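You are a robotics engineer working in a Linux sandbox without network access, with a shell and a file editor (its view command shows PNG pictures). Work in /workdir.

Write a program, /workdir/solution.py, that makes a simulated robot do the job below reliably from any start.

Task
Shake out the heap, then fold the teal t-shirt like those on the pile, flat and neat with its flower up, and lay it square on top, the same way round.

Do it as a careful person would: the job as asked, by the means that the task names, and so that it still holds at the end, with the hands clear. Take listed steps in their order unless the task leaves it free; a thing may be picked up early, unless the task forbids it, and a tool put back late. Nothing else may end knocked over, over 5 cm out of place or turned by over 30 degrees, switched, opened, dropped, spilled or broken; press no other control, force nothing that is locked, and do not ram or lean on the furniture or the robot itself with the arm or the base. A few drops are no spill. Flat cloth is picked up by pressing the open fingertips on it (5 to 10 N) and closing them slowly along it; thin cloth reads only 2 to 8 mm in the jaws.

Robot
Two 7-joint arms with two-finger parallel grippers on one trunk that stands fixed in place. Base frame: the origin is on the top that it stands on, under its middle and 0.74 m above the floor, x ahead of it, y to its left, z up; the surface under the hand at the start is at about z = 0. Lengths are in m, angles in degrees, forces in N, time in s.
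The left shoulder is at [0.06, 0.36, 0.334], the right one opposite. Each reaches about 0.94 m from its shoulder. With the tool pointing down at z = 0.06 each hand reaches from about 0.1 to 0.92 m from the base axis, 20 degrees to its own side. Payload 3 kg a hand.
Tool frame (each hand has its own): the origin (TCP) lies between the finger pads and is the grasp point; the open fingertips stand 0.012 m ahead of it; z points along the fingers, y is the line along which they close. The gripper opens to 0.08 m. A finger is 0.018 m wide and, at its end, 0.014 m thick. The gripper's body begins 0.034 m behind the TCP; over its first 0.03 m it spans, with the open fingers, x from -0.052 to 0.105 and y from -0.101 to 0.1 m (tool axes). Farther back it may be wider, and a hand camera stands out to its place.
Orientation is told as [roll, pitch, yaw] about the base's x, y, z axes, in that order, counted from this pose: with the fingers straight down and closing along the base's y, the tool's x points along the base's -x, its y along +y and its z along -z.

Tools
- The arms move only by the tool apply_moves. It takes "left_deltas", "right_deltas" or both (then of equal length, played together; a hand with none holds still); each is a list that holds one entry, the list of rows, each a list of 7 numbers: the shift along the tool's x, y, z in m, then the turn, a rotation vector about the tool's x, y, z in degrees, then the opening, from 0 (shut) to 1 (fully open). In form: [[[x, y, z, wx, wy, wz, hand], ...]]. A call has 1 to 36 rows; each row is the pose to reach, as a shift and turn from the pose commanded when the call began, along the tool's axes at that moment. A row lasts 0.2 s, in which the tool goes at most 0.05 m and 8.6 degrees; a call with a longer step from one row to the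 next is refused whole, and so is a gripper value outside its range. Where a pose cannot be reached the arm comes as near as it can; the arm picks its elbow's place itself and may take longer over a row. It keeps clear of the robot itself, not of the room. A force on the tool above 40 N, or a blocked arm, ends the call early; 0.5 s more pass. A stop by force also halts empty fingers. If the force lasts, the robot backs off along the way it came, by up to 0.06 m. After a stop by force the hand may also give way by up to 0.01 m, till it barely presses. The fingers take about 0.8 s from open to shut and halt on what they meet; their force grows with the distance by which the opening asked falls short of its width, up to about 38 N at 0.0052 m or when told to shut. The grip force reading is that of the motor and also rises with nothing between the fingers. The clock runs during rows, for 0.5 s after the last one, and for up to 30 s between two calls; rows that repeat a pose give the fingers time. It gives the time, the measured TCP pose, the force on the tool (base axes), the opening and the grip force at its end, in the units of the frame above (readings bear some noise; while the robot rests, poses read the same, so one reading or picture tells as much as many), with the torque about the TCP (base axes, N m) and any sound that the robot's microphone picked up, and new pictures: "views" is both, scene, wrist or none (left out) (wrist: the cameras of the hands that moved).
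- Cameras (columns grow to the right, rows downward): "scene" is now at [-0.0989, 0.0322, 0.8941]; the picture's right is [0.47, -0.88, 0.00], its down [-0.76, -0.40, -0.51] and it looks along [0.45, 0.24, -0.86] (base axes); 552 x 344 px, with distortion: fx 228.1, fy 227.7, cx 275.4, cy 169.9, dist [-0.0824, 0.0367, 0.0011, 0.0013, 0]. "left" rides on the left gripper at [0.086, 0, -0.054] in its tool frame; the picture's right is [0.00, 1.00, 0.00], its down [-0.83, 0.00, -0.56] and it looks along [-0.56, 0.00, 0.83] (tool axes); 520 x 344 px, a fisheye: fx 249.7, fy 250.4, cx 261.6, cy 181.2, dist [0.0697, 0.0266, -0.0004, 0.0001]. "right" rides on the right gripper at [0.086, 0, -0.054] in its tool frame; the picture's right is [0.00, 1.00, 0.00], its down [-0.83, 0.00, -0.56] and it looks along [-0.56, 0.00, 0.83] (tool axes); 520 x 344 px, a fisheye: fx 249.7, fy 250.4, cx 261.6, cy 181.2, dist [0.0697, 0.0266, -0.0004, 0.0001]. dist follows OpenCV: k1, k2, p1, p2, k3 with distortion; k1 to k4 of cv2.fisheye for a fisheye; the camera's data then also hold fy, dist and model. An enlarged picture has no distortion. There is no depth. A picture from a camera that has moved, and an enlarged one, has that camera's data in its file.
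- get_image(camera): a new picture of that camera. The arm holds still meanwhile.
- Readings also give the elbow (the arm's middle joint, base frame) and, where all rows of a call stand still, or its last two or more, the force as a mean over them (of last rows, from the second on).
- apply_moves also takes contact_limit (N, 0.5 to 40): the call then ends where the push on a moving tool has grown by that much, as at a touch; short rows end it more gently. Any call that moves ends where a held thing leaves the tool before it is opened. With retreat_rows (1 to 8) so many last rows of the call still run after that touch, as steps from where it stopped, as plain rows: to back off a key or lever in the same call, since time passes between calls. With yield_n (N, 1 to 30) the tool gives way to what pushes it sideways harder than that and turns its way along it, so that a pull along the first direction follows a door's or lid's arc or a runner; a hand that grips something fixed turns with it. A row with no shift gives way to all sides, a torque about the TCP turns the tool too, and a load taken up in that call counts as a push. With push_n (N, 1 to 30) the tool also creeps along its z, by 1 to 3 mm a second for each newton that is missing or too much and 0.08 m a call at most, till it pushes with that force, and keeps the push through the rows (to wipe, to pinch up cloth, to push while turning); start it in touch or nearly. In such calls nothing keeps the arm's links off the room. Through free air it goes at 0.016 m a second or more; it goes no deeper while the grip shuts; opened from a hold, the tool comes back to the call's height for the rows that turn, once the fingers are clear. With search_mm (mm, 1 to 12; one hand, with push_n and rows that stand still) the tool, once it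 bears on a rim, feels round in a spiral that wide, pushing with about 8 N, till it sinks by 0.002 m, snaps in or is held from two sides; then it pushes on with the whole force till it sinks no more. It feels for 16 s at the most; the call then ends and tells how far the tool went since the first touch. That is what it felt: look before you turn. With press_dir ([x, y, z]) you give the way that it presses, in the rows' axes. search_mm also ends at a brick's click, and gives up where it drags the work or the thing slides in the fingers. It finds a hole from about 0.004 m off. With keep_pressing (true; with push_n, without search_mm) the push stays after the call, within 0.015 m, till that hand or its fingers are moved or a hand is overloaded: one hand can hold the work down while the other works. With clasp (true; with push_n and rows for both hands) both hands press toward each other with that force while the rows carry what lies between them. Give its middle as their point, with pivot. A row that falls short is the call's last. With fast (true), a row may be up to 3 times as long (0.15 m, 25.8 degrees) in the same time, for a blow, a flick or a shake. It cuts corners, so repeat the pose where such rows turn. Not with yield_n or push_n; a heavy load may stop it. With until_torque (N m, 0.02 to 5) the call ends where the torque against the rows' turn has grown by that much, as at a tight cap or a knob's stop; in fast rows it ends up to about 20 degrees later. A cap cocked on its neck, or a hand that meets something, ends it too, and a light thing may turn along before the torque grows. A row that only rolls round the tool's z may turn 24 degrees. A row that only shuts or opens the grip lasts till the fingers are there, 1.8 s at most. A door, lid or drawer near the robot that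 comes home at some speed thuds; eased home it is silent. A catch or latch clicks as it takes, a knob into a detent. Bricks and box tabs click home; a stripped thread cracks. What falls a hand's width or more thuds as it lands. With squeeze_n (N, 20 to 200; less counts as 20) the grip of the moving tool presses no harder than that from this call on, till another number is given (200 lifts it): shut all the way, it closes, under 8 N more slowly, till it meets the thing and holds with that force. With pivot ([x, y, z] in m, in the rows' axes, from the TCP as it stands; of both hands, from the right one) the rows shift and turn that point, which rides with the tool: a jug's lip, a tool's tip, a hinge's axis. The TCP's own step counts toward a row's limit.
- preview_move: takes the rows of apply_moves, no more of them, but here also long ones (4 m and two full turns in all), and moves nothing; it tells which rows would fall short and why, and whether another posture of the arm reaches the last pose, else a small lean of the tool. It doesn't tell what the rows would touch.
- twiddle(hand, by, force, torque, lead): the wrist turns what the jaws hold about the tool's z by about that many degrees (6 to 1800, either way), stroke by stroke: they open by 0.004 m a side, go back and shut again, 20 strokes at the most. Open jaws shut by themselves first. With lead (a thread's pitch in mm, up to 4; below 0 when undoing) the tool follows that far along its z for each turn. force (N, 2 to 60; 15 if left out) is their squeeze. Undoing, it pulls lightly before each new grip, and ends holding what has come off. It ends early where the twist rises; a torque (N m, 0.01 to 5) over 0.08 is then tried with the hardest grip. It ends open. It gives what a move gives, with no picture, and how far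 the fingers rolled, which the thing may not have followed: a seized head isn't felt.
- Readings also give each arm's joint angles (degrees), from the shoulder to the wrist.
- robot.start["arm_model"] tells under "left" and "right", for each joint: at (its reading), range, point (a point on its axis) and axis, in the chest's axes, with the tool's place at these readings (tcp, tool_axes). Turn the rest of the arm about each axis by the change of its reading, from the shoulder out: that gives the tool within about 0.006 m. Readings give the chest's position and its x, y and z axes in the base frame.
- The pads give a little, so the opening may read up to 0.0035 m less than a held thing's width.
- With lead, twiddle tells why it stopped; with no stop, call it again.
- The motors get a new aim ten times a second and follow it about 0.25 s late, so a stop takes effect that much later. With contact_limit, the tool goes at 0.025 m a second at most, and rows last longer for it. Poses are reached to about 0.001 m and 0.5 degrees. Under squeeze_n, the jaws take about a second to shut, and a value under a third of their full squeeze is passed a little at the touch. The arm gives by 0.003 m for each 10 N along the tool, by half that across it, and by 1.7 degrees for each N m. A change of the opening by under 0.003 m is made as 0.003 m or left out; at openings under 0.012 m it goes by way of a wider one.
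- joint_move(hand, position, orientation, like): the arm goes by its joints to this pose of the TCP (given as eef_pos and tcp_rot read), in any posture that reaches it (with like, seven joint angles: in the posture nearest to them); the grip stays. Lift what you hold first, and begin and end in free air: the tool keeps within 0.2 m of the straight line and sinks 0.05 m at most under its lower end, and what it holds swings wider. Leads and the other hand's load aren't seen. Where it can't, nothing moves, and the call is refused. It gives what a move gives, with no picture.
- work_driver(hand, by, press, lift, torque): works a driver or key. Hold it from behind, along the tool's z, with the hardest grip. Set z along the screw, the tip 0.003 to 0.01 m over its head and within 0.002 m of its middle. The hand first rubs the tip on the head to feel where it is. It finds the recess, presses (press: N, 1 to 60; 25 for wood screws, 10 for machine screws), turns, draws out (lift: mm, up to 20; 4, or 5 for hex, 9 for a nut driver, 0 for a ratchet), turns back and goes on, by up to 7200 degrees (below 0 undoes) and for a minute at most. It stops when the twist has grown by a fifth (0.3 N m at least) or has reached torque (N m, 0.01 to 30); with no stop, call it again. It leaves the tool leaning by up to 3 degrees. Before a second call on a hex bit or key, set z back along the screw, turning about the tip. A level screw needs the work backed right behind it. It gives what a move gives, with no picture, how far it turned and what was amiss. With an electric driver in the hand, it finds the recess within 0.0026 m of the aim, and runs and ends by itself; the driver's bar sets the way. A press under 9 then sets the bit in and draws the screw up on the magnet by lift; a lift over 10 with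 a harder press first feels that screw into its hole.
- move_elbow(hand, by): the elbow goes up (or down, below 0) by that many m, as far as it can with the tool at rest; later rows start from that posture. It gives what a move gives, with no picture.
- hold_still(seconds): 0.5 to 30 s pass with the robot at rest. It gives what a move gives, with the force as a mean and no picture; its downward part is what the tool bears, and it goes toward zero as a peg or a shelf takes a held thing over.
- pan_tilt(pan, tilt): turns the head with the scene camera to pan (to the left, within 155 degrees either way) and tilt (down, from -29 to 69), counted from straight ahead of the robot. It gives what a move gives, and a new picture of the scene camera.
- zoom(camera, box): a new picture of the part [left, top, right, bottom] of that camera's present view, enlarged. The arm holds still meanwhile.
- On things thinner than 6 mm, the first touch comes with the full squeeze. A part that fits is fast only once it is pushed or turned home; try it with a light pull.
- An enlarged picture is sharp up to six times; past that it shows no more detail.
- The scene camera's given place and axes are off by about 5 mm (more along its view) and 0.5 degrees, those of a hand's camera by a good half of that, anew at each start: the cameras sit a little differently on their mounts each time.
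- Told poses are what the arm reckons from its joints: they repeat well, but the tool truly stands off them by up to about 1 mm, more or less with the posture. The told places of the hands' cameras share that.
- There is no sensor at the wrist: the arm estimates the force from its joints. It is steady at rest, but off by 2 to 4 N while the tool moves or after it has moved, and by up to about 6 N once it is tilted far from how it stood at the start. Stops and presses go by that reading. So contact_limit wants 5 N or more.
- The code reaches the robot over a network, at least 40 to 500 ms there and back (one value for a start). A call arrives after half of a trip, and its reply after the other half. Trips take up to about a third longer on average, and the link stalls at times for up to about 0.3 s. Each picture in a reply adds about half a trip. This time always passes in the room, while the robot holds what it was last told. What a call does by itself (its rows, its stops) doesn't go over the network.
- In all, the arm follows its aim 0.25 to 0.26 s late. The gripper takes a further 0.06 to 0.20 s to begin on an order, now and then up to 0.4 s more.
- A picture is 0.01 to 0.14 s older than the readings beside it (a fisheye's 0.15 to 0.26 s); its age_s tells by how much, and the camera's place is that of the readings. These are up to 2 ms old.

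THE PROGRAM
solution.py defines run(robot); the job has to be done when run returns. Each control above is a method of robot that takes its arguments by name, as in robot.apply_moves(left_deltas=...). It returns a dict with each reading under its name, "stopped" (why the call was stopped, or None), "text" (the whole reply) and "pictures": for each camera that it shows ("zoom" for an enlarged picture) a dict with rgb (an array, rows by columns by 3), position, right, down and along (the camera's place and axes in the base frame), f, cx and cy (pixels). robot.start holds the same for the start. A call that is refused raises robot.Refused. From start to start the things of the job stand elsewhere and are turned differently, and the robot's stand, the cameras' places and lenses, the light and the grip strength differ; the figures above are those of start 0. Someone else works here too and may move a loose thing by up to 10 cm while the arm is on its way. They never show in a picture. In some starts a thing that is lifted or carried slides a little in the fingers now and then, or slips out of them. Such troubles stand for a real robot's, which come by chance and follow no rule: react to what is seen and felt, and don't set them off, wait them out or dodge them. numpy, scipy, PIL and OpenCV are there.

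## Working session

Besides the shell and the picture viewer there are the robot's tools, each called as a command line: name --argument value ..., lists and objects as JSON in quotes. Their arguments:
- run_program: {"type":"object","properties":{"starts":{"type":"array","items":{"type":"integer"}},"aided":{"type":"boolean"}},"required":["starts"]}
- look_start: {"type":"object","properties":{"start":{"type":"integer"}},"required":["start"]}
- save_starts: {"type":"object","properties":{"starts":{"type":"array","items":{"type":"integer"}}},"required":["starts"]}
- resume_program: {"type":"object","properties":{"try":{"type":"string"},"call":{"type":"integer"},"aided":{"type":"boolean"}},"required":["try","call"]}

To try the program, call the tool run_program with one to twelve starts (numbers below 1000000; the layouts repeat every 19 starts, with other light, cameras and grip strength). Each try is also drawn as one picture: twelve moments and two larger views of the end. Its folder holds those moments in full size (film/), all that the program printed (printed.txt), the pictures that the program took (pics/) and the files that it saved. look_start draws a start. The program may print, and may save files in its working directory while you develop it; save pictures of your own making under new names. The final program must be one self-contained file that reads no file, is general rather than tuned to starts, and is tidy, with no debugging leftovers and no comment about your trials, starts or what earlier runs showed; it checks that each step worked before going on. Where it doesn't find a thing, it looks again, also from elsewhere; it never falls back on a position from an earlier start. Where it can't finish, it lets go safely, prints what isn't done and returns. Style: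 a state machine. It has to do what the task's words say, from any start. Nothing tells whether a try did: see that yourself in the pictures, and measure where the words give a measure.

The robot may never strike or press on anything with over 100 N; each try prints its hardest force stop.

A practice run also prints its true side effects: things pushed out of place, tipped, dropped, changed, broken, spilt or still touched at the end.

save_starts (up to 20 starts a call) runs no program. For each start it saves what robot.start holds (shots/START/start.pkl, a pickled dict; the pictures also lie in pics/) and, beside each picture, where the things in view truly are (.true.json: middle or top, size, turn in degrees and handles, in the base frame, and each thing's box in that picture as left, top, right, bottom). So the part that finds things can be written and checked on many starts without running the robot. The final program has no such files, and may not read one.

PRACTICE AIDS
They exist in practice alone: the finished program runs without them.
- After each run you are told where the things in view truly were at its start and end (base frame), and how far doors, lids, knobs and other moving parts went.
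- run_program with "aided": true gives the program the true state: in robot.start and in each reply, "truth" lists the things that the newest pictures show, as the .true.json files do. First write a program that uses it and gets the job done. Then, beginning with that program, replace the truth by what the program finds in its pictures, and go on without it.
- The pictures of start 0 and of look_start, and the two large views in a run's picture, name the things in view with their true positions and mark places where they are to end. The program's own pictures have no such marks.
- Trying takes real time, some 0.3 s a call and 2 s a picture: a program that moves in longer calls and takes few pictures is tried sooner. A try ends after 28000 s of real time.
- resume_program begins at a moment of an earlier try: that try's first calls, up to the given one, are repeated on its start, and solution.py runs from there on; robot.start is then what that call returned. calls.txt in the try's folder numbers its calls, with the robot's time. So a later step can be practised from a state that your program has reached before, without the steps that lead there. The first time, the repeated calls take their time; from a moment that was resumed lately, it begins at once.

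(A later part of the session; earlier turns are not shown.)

View /workdir/pics/m.png

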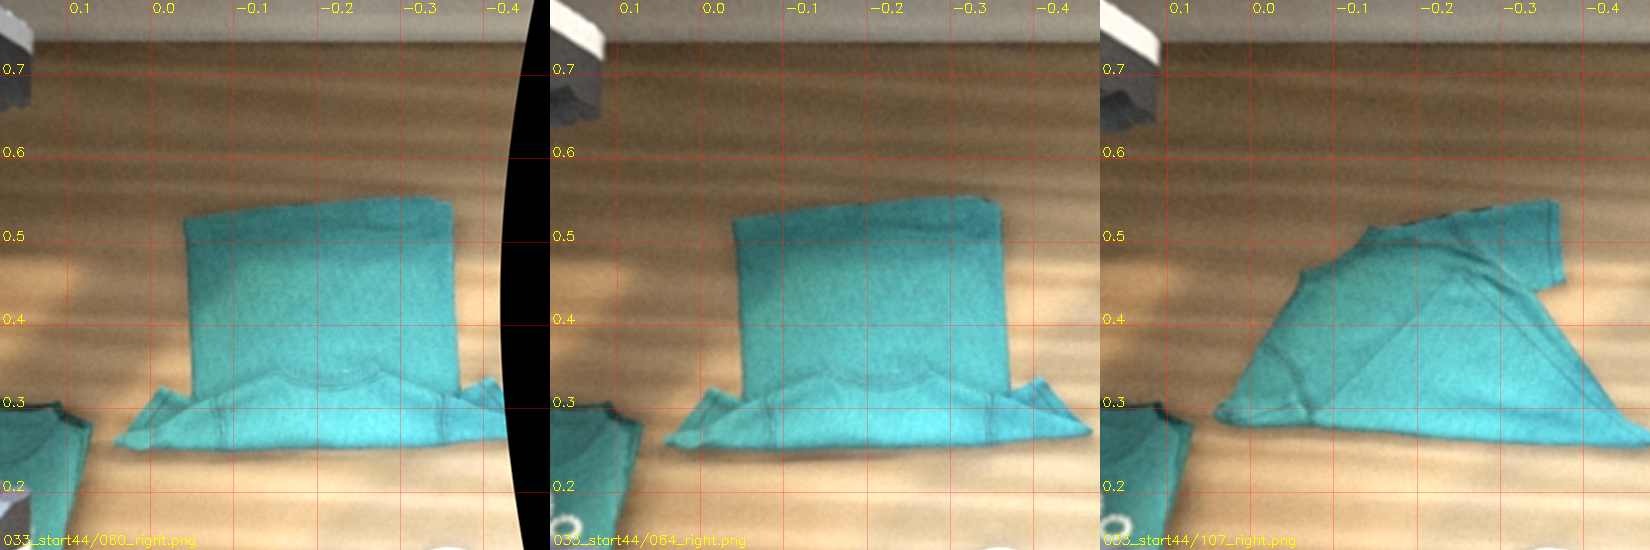

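```bash
cd /workdir && wc -l src/*.py && cat src/p1.py
```

```text
  440 src/p1.py
  330 src/p2.py
  778 src/p3.py
 1548 total
"""Shakes out a heaped t-shirt, folds it like those on the pile and lays it on top of them.

The heap is lifted and passed from hand to hand by its lowest tip until it hangs by two corners.
It is then spread by those, by its sleeves and by its hem, so that it lies flat and face down with
its collar toward the robot. Both sides are folded in, the collar end is folded over the hem, and
the packet is drawn onto the pile by a corner. Lengths are in m, angles in degrees.
"""

import itertools
import math
from dataclasses import dataclass

import cv2
import numpy as np
from scipy.spatial.distance import cdist
from scipy.spatial.transform import Rotation

HANDS = ("left", "right")
SIDE = {"left": 1.0, "right": -1.0}
OTHER = {"left": "right", "right": "left"}
AHEAD, ACROSS, UP = np.eye(3)
TOOL_DOWN = np.diag([-1.0, 1.0, -1.0])
JAW = 0.08
FINGERTIP = 0.012
HAND_CAMERA = np.array([0.086, 0.0, -0.054])


class Trouble(Exception):
    """A step did not work out."""


# ---------------------------------------------------------------- geometry

def unit(v):
    v = np.asarray(v, float)
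    return v / (np.linalg.norm(v) + 1e-12)


def heading(deg):
    return np.array([math.cos(math.radians(deg)), math.sin(math.radians(deg))])


def angle_of(v):
    return math.degrees(math.atan2(v[1], v[0]))


def wrap(deg):
    return (deg + 180.0) % 360.0 - 180.0


def left_of(v):
    return np.array([-v[1], v[0]])


def at(xy, z):
    return np.array([xy[0], xy[1], z], float)


def turn(axis, deg):
    return Rotation.from_rotvec(unit(axis) * math.radians(deg)).as_matrix()


def turned(v, deg):
    return v * math.cos(math.radians(deg)) + left_of(v) * math.sin(math.radians(deg))


def blend(a, b, share):
    return a @ Rotation.from_rotvec(share * Rotation.from_matrix(a.T @ b).as_rotvec()).as_matrix()


def down(yaw=0.0, tilt=0.0):
    """Fingers down, closing across the heading yaw; a tilt points them toward the camera's side."""
    return turn(UP, yaw) @ TOOL_DOWN @ turn(ACROSS, tilt)


def leaning(yaw, lean):
    """Fingers down, the wrist leaning over by the level vector lean."""
    return turn(at(left_of(lean), 0.0), np.linalg.norm(lean)) @ down(yaw)


def level(azimuth, rise):
    """Fingers about level and side by side, the camera on top."""
    z = at(heading(azimuth) * math.cos(math.radians(rise)), math.sin(math.radians(rise)))
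    y = unit(np.cross(z, UP))
    return np.column_stack([np.cross(y, z), y, z])


def yaw_of(axes):
    return wrap(angle_of(axes[:, 1]) - 90.0)


def tip_height(axes, opening=0.0):
    """How high the grasp point stands when the fingertips touch."""
    return -FINGERTIP * axes[2, 2] + 0.009 * abs(axes[2, 0]) + (0.01 + opening / 2) * abs(axes[2, 1])


@dataclass
class Frame:
    """A place and a direction on the table, with a length along it and a width across."""

    origin: np.ndarray
    along: np.ndarray
    length: float = 0.0
    width: float = 0.0

    def point(self, u, v=0.0):
        return self.origin + u * self.along + v * left_of(self.along)

    def middle(self):
        return self.point(self.length / 2)

    def moved(self, pivot, to, spin):
        """The rectangle once its point pivot has gone to a place and it has turned about that."""
        return Frame(to + turned(self.origin - pivot, spin), turned(self.along, spin), self.length, self.width)

    def local(self, points):
        d = np.asarray(points)[..., :2] - self.origin
        return d @ self.along, d @ left_of(self.along)

    def corners(self, margin=0.0):
        half = self.width / 2 + margin
        ends = -margin, self.length + margin
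        return np.array([self.point(ends[i], s * half) for i, s in ((0, 1), (0, -1), (1, -1), (1, 1))])

    def outside(self, points):
        """How far the points lie outside the rectangle."""
        u, v = self.local(points)
        return np.hypot(np.maximum(np.abs(u - self.length / 2) - self.length / 2, 0),
                        np.maximum(np.abs(v) - self.width / 2, 0))


# ---------------------------------------------------------------- cameras

def project(pic, points):
    d = np.asarray(points, float) - pic["position"]
    x, y, z = d @ pic["right"], d @ pic["down"], d @ pic["along"]
    k = pic.get("dist")
    if pic.get("model") == "fisheye":
        r = np.hypot(x, y) + 1e-12
        a = np.arctan2(r, z)
        a2 = np.minimum(a * a, 3.0)
        s = a * (1 + a2 * (k[0] + a2 * (k[1] + a2 * (k[2] + a2 * k[3])))) / r
        u, v = x * s, y * s
    else:
        z = np.maximum(z, 1e-3)
        u, v = x / z, y / z
        if k is not None:
            r2 = np.minimum(u * u + v * v, 2.5)
            s = 1 + r2 * (k[0] + r2 * (k[1] + r2 * k[4]))
            u, v = (u * s + 2 * k[2] * u * v + k[3] * (r2 + 2 * u * u),
                    v * s + k[2] * (r2 + 2 * v * v) + 2 * k[3] * u * v)
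    return np.stack([pic["f"] * u + pic["cx"], pic.get("fy", pic["f"]) * v + pic["cy"]], -1)


def rays(pic, pixels):
    pixels = np.asarray(pixels, float).reshape(-1, 1, 2)
    lens = np.array([[pic["f"], 0, pic["cx"]], [0, pic.get("fy", pic["f"]), pic["cy"]], [0, 0, 1.0]])
    k = None if pic.get("dist") is None else np.asarray(pic["dist"], float)
    undo = cv2.fisheye.undistortPoints if pic.get("model") == "fisheye" else cv2.undistortPoints
    n = undo(pixels, lens, k).reshape(-1, 2)
    d = n[:, :1] * pic["right"] + n[:, 1:] * pic["down"] + pic["along"]
    return d / np.linalg.norm(d, axis=1, keepdims=True)


def on_plane(pic, pixels, point, normal=UP):
    d = rays(pic, pixels)
    return pic["position"] + d * (((point - pic["position"]) @ normal) / (d @ normal))[:, None]


def crossing(origins, directions):
    """The point nearest to some rays, and by how much the worst of them misses it."""
    across = [np.eye(3) - np.outer(d, d) for d in directions]
    p = np.linalg.solve(sum(across) + 1e-9 * np.eye(3), sum(a @ o for a, o in zip(across, origins)))
    return p, max(np.linalg.norm(a @ (p - o)) for a, o in zip(across, origins))


def sample(image, pixels):
    u, v = np.rint(pixels[..., 0]).astype(int), np.rint(pixels[..., 1]).astype(int)
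    inside = (u >= 0) & (v >= 0) & (u < image.shape[1]) & (v < image.shape[0])
    return np.where(inside, image[v.clip(0, image.shape[0] - 1), u.clip(0, image.shape[1] - 1)], 0)


def disc(radius):
    return cv2.getStructuringElement(cv2.MORPH_ELLIPSE, (2 * radius + 1,) * 2)


def teal(rgb):
    r, g, b = cv2.split(cv2.GaussianBlur(rgb.astype(np.float32), (0, 0), 0.8))
    cyan = np.minimum(g, b)
    mask = (r < 0.72 * g - 2) & (r < 0.78 * b - 2) & (b < 1.5 * g) & (g < 1.5 * b)
    mask |= (cyan > 240) & (r < cyan - 30)
    return cv2.morphologyEx(mask.astype(np.uint8), cv2.MORPH_OPEN, np.ones((2, 2), np.uint8))


def outlines(mask):
    mask = cv2.morphologyEx(mask, cv2.MORPH_CLOSE, disc(2))
    found, _ = cv2.findContours(mask, cv2.RETR_EXTERNAL, cv2.CHAIN_APPROX_NONE)
    return sorted((c[:, 0] for c in found), key=lambda c: -cv2.contourArea(c))


def filled(outline, shape):
    return cv2.fillPoly(np.zeros(shape[:2], np.uint8), [outline], 1)


def printed(pic, outline):
    """The pixels inside an outline that are much redder than the cloth: the flower."""
    inside = cv2.erode(filled(outline, pic["rgb"].shape), disc(3)) > 0
    red, green = (pic["rgb"][..., i].astype(np.float32) for i in (0, 1))
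    if not inside.any():
        return np.zeros((0, 2))
    bright = red > max(1.7 * np.median(red[inside]), 0.6 * np.median(green[inside]))
    return np.argwhere(inside & bright & (red > 0.75 * green))[:, ::-1].astype(float)


# ---------------------------------------------------------------- the table and what lies on it

def table_edges(views):
    """The far and the left edge of the top, each None if unseen: the lines where its warm colour ends."""
    xs, ys = np.arange(0.2, 1.2, 0.005), np.arange(-0.35, 1.2, 0.005)
    grid = np.stack(np.meshgrid(xs, ys, [0.0], indexing="ij"), -1)[:, :, 0]
    middle = np.ix_(xs < 0.55, ys < 0.3)
    drops = np.zeros((2, len(xs), len(ys)))
    for pic in views:
        colour = np.log(cv2.GaussianBlur(pic["rgb"].astype(np.float32), (0, 0), 0.8) + 4)
        pixels = project(pic, grid)
        seen = sample(np.ones(colour.shape[:2]), pixels) > 0
        warmth = sample(colour[..., 0] + colour[..., 1] - 2 * colour[..., 2], pixels)
        if seen[middle].mean() < 0.3:
            continue
        wood = np.median(warmth[middle][seen[middle]])
        for axis in (0, 1):
            before, after = (np.mean([np.roll(warmth, s * k, axis) for k in (1, 2, 3, 4)], 0) for s in (1, -1))
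            valid = np.roll(seen, 4, axis) & np.roll(seen, -4, axis) & (before > wood - 0.25)
            drops[axis] = np.maximum(drops[axis], np.clip(before - after - 0.1, 0, 0.2) * valid)

    def strongest(drop, places):
        score = np.convolve(drop, [1, 2, 3, 2, 1], "same") * (places > 0.45) * (places < 1.15)
        return float(places[np.argmax(score)]) if score.max() > 0.18 else None

    far = strongest(drops[0][:, ys < 0.35].mean(1), xs)
    return far, far and strongest(drops[1][xs < far].mean(0), ys)


class Patch:
    """A piece of teal cloth that lies at about the height z, as one picture shows it."""

    def __init__(self, pic, outline, z):
        self.pic, self.outline, self.z = pic, outline, z
        self.edge = on_plane(pic, outline, z * UP)[:, :2]
        moments = cv2.moments(self.edge.astype(np.float32))
        self.area = moments["m00"]
        self.centre = np.array([moments["m10"], moments["m01"]]) / max(self.area, 1e-9)
        self.mask = filled(outline, pic["rgb"].shape)
        self.whole = bool((outline > 1).all() and (outline < np.array(self.mask.shape[::-1]) - 2).all())
        self.flower_pixels = printed(pic, outline)
        self.flower_area = self.area * len(self.flower_pixels) / self.mask.sum()

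    def flower(self):
        """The middle of the flower, if all of it shows."""
        if self.flower_area < 0.0008:
            return None
        return on_plane(self.pic, self.flower_pixels, self.z * UP)[:, :2].mean(0)

    def flowers(self):
        """The middle of each flower that shows whole, and the heading of one of its five petals."""
        points = on_plane(self.pic, self.flower_pixels, self.z * UP)[:, :2] if len(self.flower_pixels) else []
        found, share = [], self.flower_area / max(len(points), 1)
        while len(points) * share > 0.0006:
            middle = points[np.argmax((cdist(points[::5], points) < 0.045).sum(1)) * 5]
            for _ in range(4):
                near = np.linalg.norm(points - middle, axis=1) < 0.055
                middle = points[near].mean(0)
            offsets = (points[near] - middle) @ [1, 1j]
            petals = np.sum(np.abs(offsets) ** 3 * np.exp(5j * np.angle(offsets))) / np.sum(np.abs(offsets) ** 3)
            spin = np.angle(petals, deg=True) / 5
            sizes = np.bincount(np.rint((np.angle(offsets, deg=True) - spin) / 72).astype(int) % 5, minlength=5)
            if near.sum() * share > 0.0006 and abs(petals) > 0.15 and sizes.min() > 0.55 * sizes.max():
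                found.append((middle, spin))
            points = points[~near]
        return found

    def covers(self, points):
        points = np.asarray(points)
        return sample(self.mask, project(self.pic, np.insert(points, 2, self.z, axis=-1))) > 0

    def inward(self, point, reach=0.05):
        """The direction from a point of the edge into the cloth."""
        grid = np.mgrid[-1:1.01:0.1, -1:1.01:0.1].reshape(2, -1).T * reach
        grid = grid[np.hypot(*grid.T) <= reach]
        inside = grid[self.covers(point + grid)]
        return unit(inside.mean(0) if len(inside) else self.centre - point)

    def thickest(self):
        """The point that lies farthest from the edge."""
        depth = cv2.distanceTransform(self.mask, cv2.DIST_L2, 3)
        return on_plane(self.pic, np.unravel_index(np.argmax(depth), depth.shape)[::-1], self.z * UP)[0, :2]

    def box(self, toward):
        """The smallest rectangle round the cloth, along the side nearest to the direction toward."""
        angle = cv2.minAreaRect(self.edge.astype(np.float32))[2]
        along = max((heading(angle + k) for k in (0, 90, 180, 270)), key=lambda d: d @ toward)
        u, v = self.edge @ along, self.edge @ left_of(along)
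        return Frame(u.min() * along + (v.min() + v.max()) / 2 * left_of(along), along, np.ptp(u), np.ptp(v))

    def sides(self, frame, u):
        """Where the cloth ends on the right and on the left at u along the frame."""
        us, vs = frame.local(self.edge)
        near = vs[np.abs(us - u) < 0.005]
        return (near.min(), near.max()) if len(near) else (0.0, 0.0)

    def end(self, frame, v):
        """Where the cloth begins along the frame at v across it."""
        us, vs = frame.local(self.edge)
        near = us[np.abs(vs - v) < 0.005]
        return near.min() if len(near) else np.nan

    def seam(self, frame):
        """How plainly a dark seam runs along the edge where the frame begins."""
        vs, us = np.arange(-0.1, 0.101, 0.02), np.arange(0.002, 0.027, 0.002)
        ends = np.polyfit(vs, [self.end(frame, v) for v in vs], 4)
        vs = np.arange(-0.1, 0.1, 0.004)
        points = frame.point((np.polyval(ends, vs)[:, None] + us)[..., None], vs[:, None, None])
        pixels = project(self.pic, np.insert(points, 2, self.z, axis=-1)).astype(np.float32)
        green = cv2.remap(self.pic["rgb"][..., 1].astype(np.float32), pixels[..., 0], pixels[..., 1], cv2.INTER_LINEAR)
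        cuts = np.log(green + 4).reshape(5, -1, len(us)).mean(1)
        return np.median((np.minimum(cuts[:, :-4], cuts[:, 4:]) - cuts[:, 2:-2]).max(1))


def patches(pic, z, bounds, skip=None):
    """The pieces of teal cloth within the bounds, the largest first; skip is a rectangle to leave out."""
    mask = teal(pic["rgb"])
    where = np.argwhere(mask)
    if len(where):
        place = on_plane(pic, where[:, ::-1], z * UP)
        wrong = (bounds.outside(place) > 0) | ((place - pic["position"]) @ pic["along"] < 0)
        if skip is not None:
            wrong |= skip.outside(place) < 0.02
        mask[tuple(where[wrong].T)] = 0
    found = [Patch(pic, c, z) for c in outlines(mask)[:5] if cv2.contourArea(c) > 20]
    return sorted((p for p in found if p.area > 0.001), key=lambda p: -p.area)


def flower_height(patch, pic, bounds):
    """How high a patch's flower lies, by a second picture from one side; 0 if that does not show it."""
    for other in patches(pic, patch.z, bounds):
        if other.flowers() and np.linalg.norm(other.flower() - patch.flower()) < 0.05:
            origins = [p.pic["position"] for p in (patch, other)]
            point, miss = crossing(origins, [unit(at(p.flower(), p.z) - o) for p, o in zip((patch, other), origins)])
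            if miss < 0.004:
                return point[2]
    return 0.0


def as_folded(patch):
    """The frame of a folded shirt from its fold to its collar, if the patch is one with its flower up."""
    flower = patch.flower()
    if flower is None or not patch.whole:
        return None
    box = patch.box(AHEAD[:2])
    box = patch.box(box.middle() - flower)
    square = patch.area > 0.84 * box.length * box.width
    sized = 0.17 < box.length < 0.28 and 0.13 < box.width < 0.24
    return box if square and sized and abs(box.local(flower)[1]) < 0.025 else None


def as_body(patch, toward, reach):
    """The frame of a shirt from the middle of its hem, if it lies open for so far that way from the hem."""
    frame = Frame(patch.centre, unit(toward))
    steps = np.arange(0.05, reach, 0.01)
    slope = offset = 0.0
    for _ in range(4):
        frame = Frame(frame.point(0, offset), unit(frame.along + np.clip(slope, -0.3, 0.3) * left_of(frame.along)))
        hem = np.array([patch.end(frame, v) for v in np.arange(-0.1, 0.101, 0.02)])
        if np.isnan(hem).any():
            return None
        frame.origin = frame.point(np.median(hem))
        sides = np.array([patch.sides(frame, u) for u in steps])
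        slope, offset = np.polyfit(steps, sides.mean(1), 1)
    widths = sides[:, 1] - sides[:, 0]
    frame.width, frame.length = np.median(widths), frame.local(patch.edge)[0].max()
    straight = np.abs(hem - np.polyval(np.polyfit(range(len(hem)), hem, 1), range(len(hem)))).max() < 0.015
    even = 0.25 < widths.min() and widths.max() < 0.36 and np.ptp(widths) < 0.06
    return frame if straight and even and np.ptp(hem) < 0.06 else None


def open_hem(patch):
    """The frame of a shirt from its hem, whichever way that lies, if it lies open."""
    frames = [frame for way in range(0, 360, 30) if (frame := as_body(patch, heading(way), 0.16))]
    frame = max(frames, key=patch.seam, default=None)
    return frame if frame and patch.seam(frame) > 0.028 else None


# ---------------------------------------------------------------- hanging cloth

def hanging_outline(pic, grip):
    """The outline of the teal patch that lies most along the plumb line under the grip."""
    plumb = project(pic, grip - np.linspace(0.03, 0.4, 38)[:, None] * UP)
    best, most = None, 0
    for c in outlines(teal(pic["rgb"]))[:4]:
        if cv2.contourArea(c) > 400:
            score = sample(cv2.dilate(filled(c, pic["rgb"].shape), disc(12)), plumb).sum()
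            if score > most:
                best, most = c, score
    return best


def low_tips(pic, outline, grip):
    """Rays to the downward tips of a hanging outline, the lowest first."""
    z = on_plane(pic, outline, grip, unit((grip - pic["position"]) * [1, 1, 0]))[:, 2]
    around = np.min([np.roll(z, k) for k in range(-18, 19)], axis=0)
    tips = [i for i in np.argsort(z) if z[i] <= around[i] and z[i] < z.min() + 0.06]
    return [rays(pic, outline[(np.abs(outline - outline[i]).max(1) < 12) & (z < z[i] + 0.002)].mean(0))[0]
            for i in tips[:4]]


def lowest_tip(scene, a, b, grip):
    """The middle of the cloth just over the lowest tip that hangs from the grip, from two hand views."""
    edges = [hanging_outline(p, grip) for p in (scene, a, b)]
    if any(e is None for e in edges):
        return None
    masks = [filled(e, p["rgb"].shape) for e, p in zip(edges, (scene, a, b))]
    loose = cv2.dilate(masks[0], disc(10))
    found = []
    for i, ray_a in enumerate(low_tips(a, edges[1], grip)):
        for j, ray_b in enumerate(low_tips(b, edges[2], grip)):
            p, gap = crossing([a["position"], b["position"]], [ray_a, ray_b])
            off = np.linalg.norm((p - grip)[:2])
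            unseen = 1 - sample(loose, project(scene, p))
            if gap < 0.012 and off < 0.16:
                found.append((p[2] + 4 * gap + 0.004 * (i + j) + max(0, off - 0.1) + 0.03 * unseen, p))
    if not found:
        return None
    tip = middle = min(found, key=lambda f: f[0])[1]
    grid = np.mgrid[-0.03:0.0301:0.002, -0.03:0.0301:0.002].reshape(2, -1).T
    grid = grid[np.hypot(*grid.T) < 0.03]
    for rise in (0.008, 0.015, 0.022):
        cut = np.column_stack([middle[:2] + grid * (0.4 + 25 * rise), np.full(len(grid), tip[2] + rise)])
        inside = (sample(masks[1], project(a, cut)) > 0) & (sample(masks[2], project(b, cut)) > 0)
        middle = cut[inside].mean(0) if inside.any() else at(middle, tip[2] + rise)
    return middle
```

```bash
cd /workdir && cat src/p2.py
```

```text
# ---------------------------------------------------------------- the arms and the room

# Balls round an upright arm: link, then ahead of its base, toward the other arm, up, and radius.
HULL = np.array([
    (0, 0, 0, 0.05, 0.09), (0, 0, 0, 0.15, 0.07), (1, 0, 0, 0.24, 0.06), (1, 0, -0.07, 0.334, 0.062),
    (2, 0, 0.07, 0.334, 0.062), (2, 0, 0, 0.45, 0.06), (2, 0, 0, 0.52, 0.06), (3, 0, 0, 0.58, 0.058),
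    (3, 0.082, 0.055, 0.65, 0.058), (4, 0.082, -0.055, 0.65, 0.058), (4, 0, 0, 0.73, 0.06),
    (5, 0, 0, 0.81, 0.058), (5, 0, 0.045, 0.86, 0.05), (5, 0, 0.08, 0.91, 0.035), (5, 0, 0.09, 0.97, 0.035),
    (5, 0, 0.075, 1.034, 0.052), (6, 0, 0, 1.034, 0.05), (6, -0.088, 0, 0.995, 0.05),
    (6, -0.088, 0, 1.05, 0.05), (7, -0.088, 0, 1.11, 0.047), (7, -0.088, 0.075, 1.175, 0.031),
    (7, -0.088, -0.075, 1.175, 0.031), (7, -0.088, 0.028, 1.173, 0.033), (7, -0.088, -0.028, 1.173, 0.033),
    (7, -0.002, 0, 1.18, 0.025), (7, 0.008, 0, 1.191, 0.009)]
    + [(7, -0.088 + x, y, 1.191, 0.009) for x in (-0.017, 0.017) for y in (-0.092, 0.092)]
    + [(7, -0.12, y, 1.178, 0.02) for y in (-0.02, 0.02)])
LINK, RADIUS = HULL[:, 0].astype(int), HULL[:, 4]
TRUNK, WRIST = LINK <= 2, HULL[:, 3] > 0.95
FOOT = 0.075
MAST = np.array([(0.04, 0, 0.0, 0.045)] + [(-0.02 - 0.1 * z, 0, z, 0.035) for z in np.arange(0.05, 0.9, 0.08)])


def gap(a, radii_a, b, radii_b):
    """The least room between two sets of balls."""
    distance = np.linalg.norm(a[..., :, None, :] - b[..., None, :, :], axis=-1)
    return (distance - radii_a[:, None] - radii_b).min((-2, -1))


def crowding(room, plenty):
    """The cost of having less room than plenty; having none is out of the question."""
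    return np.where(room < 0, math.inf, 600 * np.maximum(plenty - room, 0))


class Arm:
    """A kinematic model of one arm that works on many postures at once."""

    def __init__(self, start, hand):
        model = start["arm_model"][hand]
        chest, axes = np.array(start["chest position"]), np.array(start["chest axes"])
        self.zero = np.array(model["at"], float)
        self.low, self.high = np.array(model["range"], float).T
        self.points = chest + np.array(model["point"]) @ axes
        self.spins = np.array([unit(a) for a in np.array(model["axis"]) @ axes])
        self.cross = [np.cross(np.eye(3), a) for a in self.spins]
        self.tcp, self.tool = chest + np.array(model["tcp"]) @ axes, (np.array(model["tool_axes"]) @ axes).T
        self.shoulder, self.side = self.points[0, :2], SIDE[hand]
        turns, shifts = self.links(np.zeros((1, 7)))
        upright = HULL[:, 1:4] * [1, -self.side, 1] + at(self.shoulder, 0.0)
        self.hull = np.einsum("bji,bj->bi", turns[0, LINK], upright - shifts[0, LINK])

    def links(self, q):
        angles = np.radians(q - self.zero)[..., None, None]
        turns, shifts = [np.tile(np.eye(3), (len(q), 1, 1))], [np.zeros((len(q), 3))]
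        for i, k in enumerate(self.cross):
            pivot = turns[-1] @ self.points[i] + shifts[-1]
            turns.append(turns[-1] @ (np.eye(3) + np.sin(angles[:, i]) * k + (1 - np.cos(angles[:, i])) * (k @ k)))
            shifts.append(pivot - turns[-1] @ self.points[i])
        return np.stack(turns, 1), np.stack(shifts, 1)

    def tool_at(self, q):
        turns, shifts = self.links(q)
        return list(zip(turns[:, 7] @ self.tcp + shifts[:, 7], turns[:, 7] @ self.tool))

    def upright(self, place, axes):
        """The posture with the elbow on top that reaches a pose."""
        azimuth = -self.side * angle_of(place[:2] - self.shoulder)
        return self.solve(np.array([[azimuth, -25.0, 0.0, 140.0, 0.0, 65.0, azimuth]]), place[None], axes[None], 20)[0][0]

    def balls(self, q):
        turns, shifts = self.links(q)
        return np.einsum("nbij,bj->nbi", turns[:, LINK], self.hull) + shifts[:, LINK]

    def solve(self, q, places, axes, rounds=5):
        """The postures nearest to q that reach the poses, and by how much they fall short."""
        for left in range(rounds, -1, -1):
            turns, shifts = self.links(q)
            tcp = turns[:, 7] @ self.tcp + shifts[:, 7]
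            twist = Rotation.from_matrix(axes @ (turns[:, 7] @ self.tool).transpose(0, 2, 1)).as_rotvec()
            error = np.hstack([places - tcp, 0.3 * twist])
            if left == 0 or np.abs(error).max() < 0.001:
                return q, np.linalg.norm(error, axis=1)
            spins = np.einsum("nkij,kj->nki", turns[:, :7], self.spins)
            pivots = np.einsum("nkij,kj->nki", turns[:, :7], self.points) + shifts[:, :7]
            jacobian = np.concatenate([np.cross(spins, tcp[:, None] - pivots), 0.3 * spins], -1)
            for _ in range(2):
                square = jacobian.transpose(0, 2, 1) @ jacobian + 1e-4 * np.eye(6)
                step = np.degrees(jacobian @ np.linalg.solve(square, error[..., None]))[..., 0]
                jacobian[((q <= self.low + 1) & (step < 0)) | ((q >= self.high - 1) & (step > 0))] = 0
            step *= np.minimum(1, 20 / (np.abs(step).max(1, keepdims=True) + 1e-9))
            q = np.clip(q + step, self.low + 1, self.high - 1)


@dataclass
class Room:
    """What the arms have to keep off: walls at the far and the left edge, a sill, the top, the pile.

    Until they are measured, the walls are taken to stand as near as the home poses allow.
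    """

    far: float = 0.6
    left: float = 0.54
    pile: Frame = None
    pile_top: float = 0.0

    def bounds(self):
        return Frame(np.array([-0.12, self.left - 0.8]), AHEAD[:2], self.far + 0.12, 1.6)

    def to_walls(self, balls):
        x, y, z = np.moveaxis(balls, -1, 0)
        sill = np.hypot(np.maximum(self.far - 0.055 - x, 0), np.maximum(np.abs(z - 0.171) - 0.016, 0))
        return (np.minimum(np.minimum(self.far - x, self.left - y), sill) - RADIUS).min(-1)

    def to_ground(self, balls):
        room = balls[..., 2]
        if self.pile:
            room = np.minimum(room, np.hypot(self.pile.outside(balls), np.maximum(room - self.pile_top, 0)))
        return (room - RADIUS)[..., ~TRUNK].min(-1)


class Rig:
    """The two arms: tracks their poses, vets ways for them and turns those into rows.

    A way is a list of (place, axes, opening) in the base frame, where None or a missing entry
    keeps the value before; the hands pass the points of their ways in step.
    """

    def __init__(self, robot):
        self.robot = robot
        self.now = robot.start
        self.room = Room()
        self.arms = {h: Arm(robot.start, h) for h in HANDS}
        self.pose = {h: self.measured(h) for h in HANDS}
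        self.grip = {h: 1.0 if self.width(h) > 0.015 else 0.0 for h in HANDS}

    def measured(self, hand):
        rotation = Rotation.from_euler("xyz", self.now[hand + "_tcp_rot"], degrees=True).as_matrix()
        return np.array(self.now[hand + "_eef_pos"], float), rotation @ TOOL_DOWN

    def place(self, hand):
        return self.pose[hand][0].copy()

    def axes(self, hand):
        return self.pose[hand][1]

    def joints(self, hand):
        return np.array(self.now[hand + "_joint angles"], float)

    def width(self, hand):
        return self.now[hand + "_gripper_width"]

    def holds(self, hand):
        return self.grip[hand] == 0.0 and self.width(hand) > 0.0008

    def call(self, tool, **options):
        try:
            reply = getattr(self.robot, tool)(**options)
        except self.robot.Refused as refusal:
            raise Trouble(f"{tool} was refused ({refusal})") from refusal
        if "left_eef_pos" in reply:
            self.now = reply
        return reply

    def picture(self, camera):
        return self.call("get_image", camera=camera)["pictures"][camera]

    def head_view(self, pan, tilt):
        return self.call("pan_tilt", pan=float(pan), tilt=float(tilt))["pictures"]["scene"]

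    def close_view(self):
        return self.call("zoom", camera="scene", box=[76, 0, 476, 280])["pictures"]["zoom"]

    def knots(self, hand, way, count):
        knots = [(*self.pose[hand], self.grip[hand])]
        for point in list(way) + [()] * (count - len(way)):
            knots.append(tuple(o if n is None else n for o, n in zip(knots[-1], (*point, None, None, None))))
        return knots

    def rehearse(self, offers):
        """For each hand and each of its ways: the hull along it, the room that it has, and its strain."""
        count = max(len(way) for ways in offers.values() for way in ways)
        tracks, steps = {}, np.ones(count)
        for hand in HANDS:
            knots = [self.knots(hand, way, count) for way in offers.get(hand, [[]])]
            places, axes = (np.array([[k[i] for k in way] for way in knots], float) for i in (0, 1))
            spins = Rotation.from_matrix((axes[:, :-1].swapaxes(2, 3) @ axes[:, 1:]).reshape(-1, 3, 3))
            spins = spins.as_rotvec().reshape(len(knots), count, 3)
            tracks[hand] = places, axes, spins
            steps = np.max([steps, np.linalg.norm(np.diff(places, axis=1), axis=2).max(0) / 0.06,
                            np.linalg.norm(spins, axis=2).max(0) / 0.35], 0)
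        results = {}
        for hand, (places, axes, spins) in tracks.items():
            arm, q = self.arms[hand], np.tile(self.joints(hand), (len(places), 1))
            postures, misses = [q], []
            for i, n in enumerate(np.ceil(steps).astype(int)):
                for s in np.arange(1, n + 1) / n:
                    q, miss = arm.solve(q, (1 - s) * places[:, i] + s * places[:, i + 1],
                                        axes[:, i] @ Rotation.from_rotvec(s * spins[:, i]).as_matrix())
                    postures.append(q)
                    misses.append(miss)
            q = np.stack(postures, 1)
            balls = arm.balls(q.reshape(-1, 7)).reshape(len(q), -1, len(HULL), 3)
            rooms = np.array([self.room.to_walls(balls) - 0.015,
                              gap(balls[:, :, WRIST], RADIUS[WRIST], balls[:, :, TRUNK], RADIUS[TRUNK]) - 0.02,
                              gap(balls[:, :, ~TRUNK], RADIUS[~TRUNK], MAST[:, :3], MAST[:, 3]) - 0.005,
                              3 * self.room.to_ground(balls) - 0.015])
            lacking = np.minimum(rooms[..., :1] - 0.002, 0)
            travel = np.minimum(q - arm.low, arm.high - q)[:, 1:].min((1, 2))
            whirl, wrist = np.abs(np.diff(q, axis=1)).max((1, 2)), q[:, 1:, 5].min(1)
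            strain = (2 * np.maximum(12 - travel, 0) + 60 * (travel < 2) + np.maximum(whirl - 30, 0)
                      + 0.25 * np.maximum(15 - wrist, 0) ** 2 + crowding(0.05 - 15 * np.max(misses, 0), 0.02))
            results[hand] = balls, (rooms - lacking)[..., 1:].min((0, 2)), strain
        return results

    def choose(self, offers, most_strain=math.inf):
        """Of the (cost, way) offered for each hand, the cheapest ways that leave room; None if there are none."""
        results = self.rehearse({h: [way for _, way in o] for h, o in offers.items()})
        picks, costs, hulls = [], [], []
        for hand, (balls, room, strain) in results.items():
            cost = np.zeros(1)
            if hand in offers:
                cost = np.array([c for c, _ in offers[hand]]) + strain + crowding(room, 0.02)
                cost[strain > most_strain] = math.inf
            picks.append([i for i in np.argsort(cost)[:120] if cost[i] < math.inf])
            costs.append(cost[picks[-1]])
            hulls.append(balls[picks[-1]])
        if not all(picks):
            return None
        left, right = hulls
        wanted = min(0.018, gap(left[0, 0], RADIUS, right[0, 0], RADIUS) - 0.004)
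        costs, extra, seen = costs[0][:, None] + costs[1], 0.0, set()
        while (costs + extra).min() < math.inf:
            i, j = np.unravel_index(np.argmin(costs + extra), costs.shape)
            moment = 1 + np.argmin(gap(left[i, 1:], RADIUS, right[j, 1:], RADIUS))
            if moment in seen:
                return {h: offers[h][pick[k]][1] for h, pick, k in zip(HANDS, picks, (i, j)) if h in offers}
            seen.add(moment)
            rooms = np.array([gap(hull, RADIUS, right[:, moment], RADIUS) for hull in left[:, moment]])
            extra = np.maximum(extra, crowding(rooms - wanted, 0.037))
        return None

    def safe(self, ways):
        results = self.rehearse({h: [way] for h, way in ways.items()})
        between = gap(results["left"][0][0], RADIUS, results["right"][0][0], RADIUS)
        return between.min() > min(0.01, between[0] - 0.006) and all(results[h][1][0] > -0.015 for h in ways)

    def rows(self, ways, speed, ease):
        """The poses along the ways, one for each row, with gentler ends for a greater ease."""
        count = max(len(way) for way in ways.values())
        knots = {h: self.knots(h, way, count) for h, way in ways.items()}
        spins = {h: [Rotation.from_matrix(a[1].T @ b[1]).as_rotvec() for a, b in zip(k, k[1:])] for h, k in knots.items()}
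        times = np.cumsum([0.0] + [
            max(max(0.2, np.linalg.norm(np.subtract(k[i + 1][0], k[i][0])) / (0.2 * speed),
                    np.linalg.norm(spins[h][i]) / (0.2 * max(0.72, 2.9 * speed))) for h, k in knots.items())
            for i in range(count)])
        steps = math.ceil(times[-1])
        paths = {h: [] for h in ways}
        for t in np.cumsum(np.convolve(np.full(steps, times[-1] / steps), np.full(ease, 1 / ease))):
            i = min(int(np.searchsorted(times, t, "right")) - 1, count - 1)
            s = min(1.0, (t - times[i]) / (times[i + 1] - times[i]))
            for h, k in knots.items():
                paths[h].append((np.add(k[i][0], s * np.subtract(k[i + 1][0], k[i][0])),
                                 k[i][1] @ Rotation.from_rotvec(s * spins[h][i]).as_matrix(), k[i + 1][2]))
        return paths

    def play(self, paths, **options):
        """Runs equally long lists of poses, one a row, and checks that the hands arrive with their loads."""
        loaded = [h for h, path in paths.items() if self.holds(h) and path[-1][2] == 0.0]
        pressed = "push_n" in options
        while all(paths.values()):
            rows = {}
            for hand, path in paths.items():
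                p0, r0 = self.pose[hand]
                rows[hand + "_deltas"] = [[
                    [*map(float, r0.T @ (p - p0)), *map(float, Rotation.from_matrix(r0.T @ r).as_rotvec(degrees=True)),
                     float(opening)] for p, r, opening in path[:36]]]
            stopped = self.call("apply_moves", **rows, **options)["stopped"]
            off = np.array([[np.linalg.norm(self.measured(h)[0] - p) for p, _, _ in path[:36]] for h, path in paths.items()])
            last = off.shape[1] - 1 if pressed or off[:, -1].max() < 0.015 else int(np.argmin(off.sum(0)))
            for (hand, path), miss in zip(paths.items(), off[:, last]):
                p, r, self.grip[hand] = path[last]
                self.pose[hand] = self.measured(hand) if stopped or pressed or miss > 0.008 else (p, r)
            if stopped:
                raise Trouble(f"a move was stopped ({stopped})")
            if off[:, last].max() > 0.03 and not pressed:
                raise Trouble("a hand did not get to its place")
            if not all(self.holds(h) for h in loaded):
                raise Trouble("the shirt slipped out of the fingers")
            paths = {h: path[last + 1:] for h, path in paths.items()}

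    def move(self, ways, speed=0.245, ease=2, rest=0, **options):
        if not self.safe(ways):
            raise Trouble("there is no room for a move")
        if speed > 0.245:
            options["fast"] = True
        self.play({h: p + p[-1:] * rest for h, p in self.rows(ways, speed, ease).items()}, **options)

    def set_jaws(self, hands, opening):
        self.play({h: [(*self.pose[h], opening / JAW)] for h in hands})

    def clear_swing(self, hand, goal):
        """Whether an arm has room to go by its joints to a posture."""
        postures = np.linspace(self.joints(hand), goal, 16)
        balls, other = self.arms[hand].balls(postures), self.arms[OTHER[hand]].balls(self.joints(OTHER[hand])[None])
        rooms = np.array([self.room.to_walls(balls) - 0.03, self.room.to_ground(balls) - 0.01,
                          gap(balls, RADIUS, other, RADIUS) - 0.025, [p[2] - 0.12 for p, _ in self.arms[hand].tool_at(postures)]])
        return bool((rooms > np.minimum(rooms[:, :1] - 0.002, 0)).all())

    def swing(self, hand, place, axes):
        """Brings an arm by its joints to the upright posture for a pose, if there is room; tells whether it is there."""
        goal = self.arms[hand].upright(place, axes)
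        if np.abs(goal - self.joints(hand)).max() < 15 and np.linalg.norm(place - self.place(hand)) < 0.01:
            return True
        if not self.clear_swing(hand, goal):
            return False
        angles = Rotation.from_matrix(axes @ TOOL_DOWN).as_euler("xyz", degrees=True)
        reply = self.call("joint_move", hand=hand, position=place.tolist(), orientation=angles.tolist(), like=goal.tolist())
        self.pose[hand] = self.measured(hand)
        if reply["stopped"]:
            raise Trouble(f"a swing was stopped ({reply['stopped']})")
        return True

    def raise_elbows(self, hands, beyond=12):
        """Brings wandered elbows back to the top with the tools at rest; tells whether any was moved."""
        raised = False
        for hand in hands:
            goal = self.arms[hand].upright(*self.pose[hand])
            if np.abs(goal - self.joints(hand)).max() > beyond and self.clear_swing(hand, goal):
                self.call("move_elbow", hand=hand, by=0.3)
                raised = True
        return raised
```

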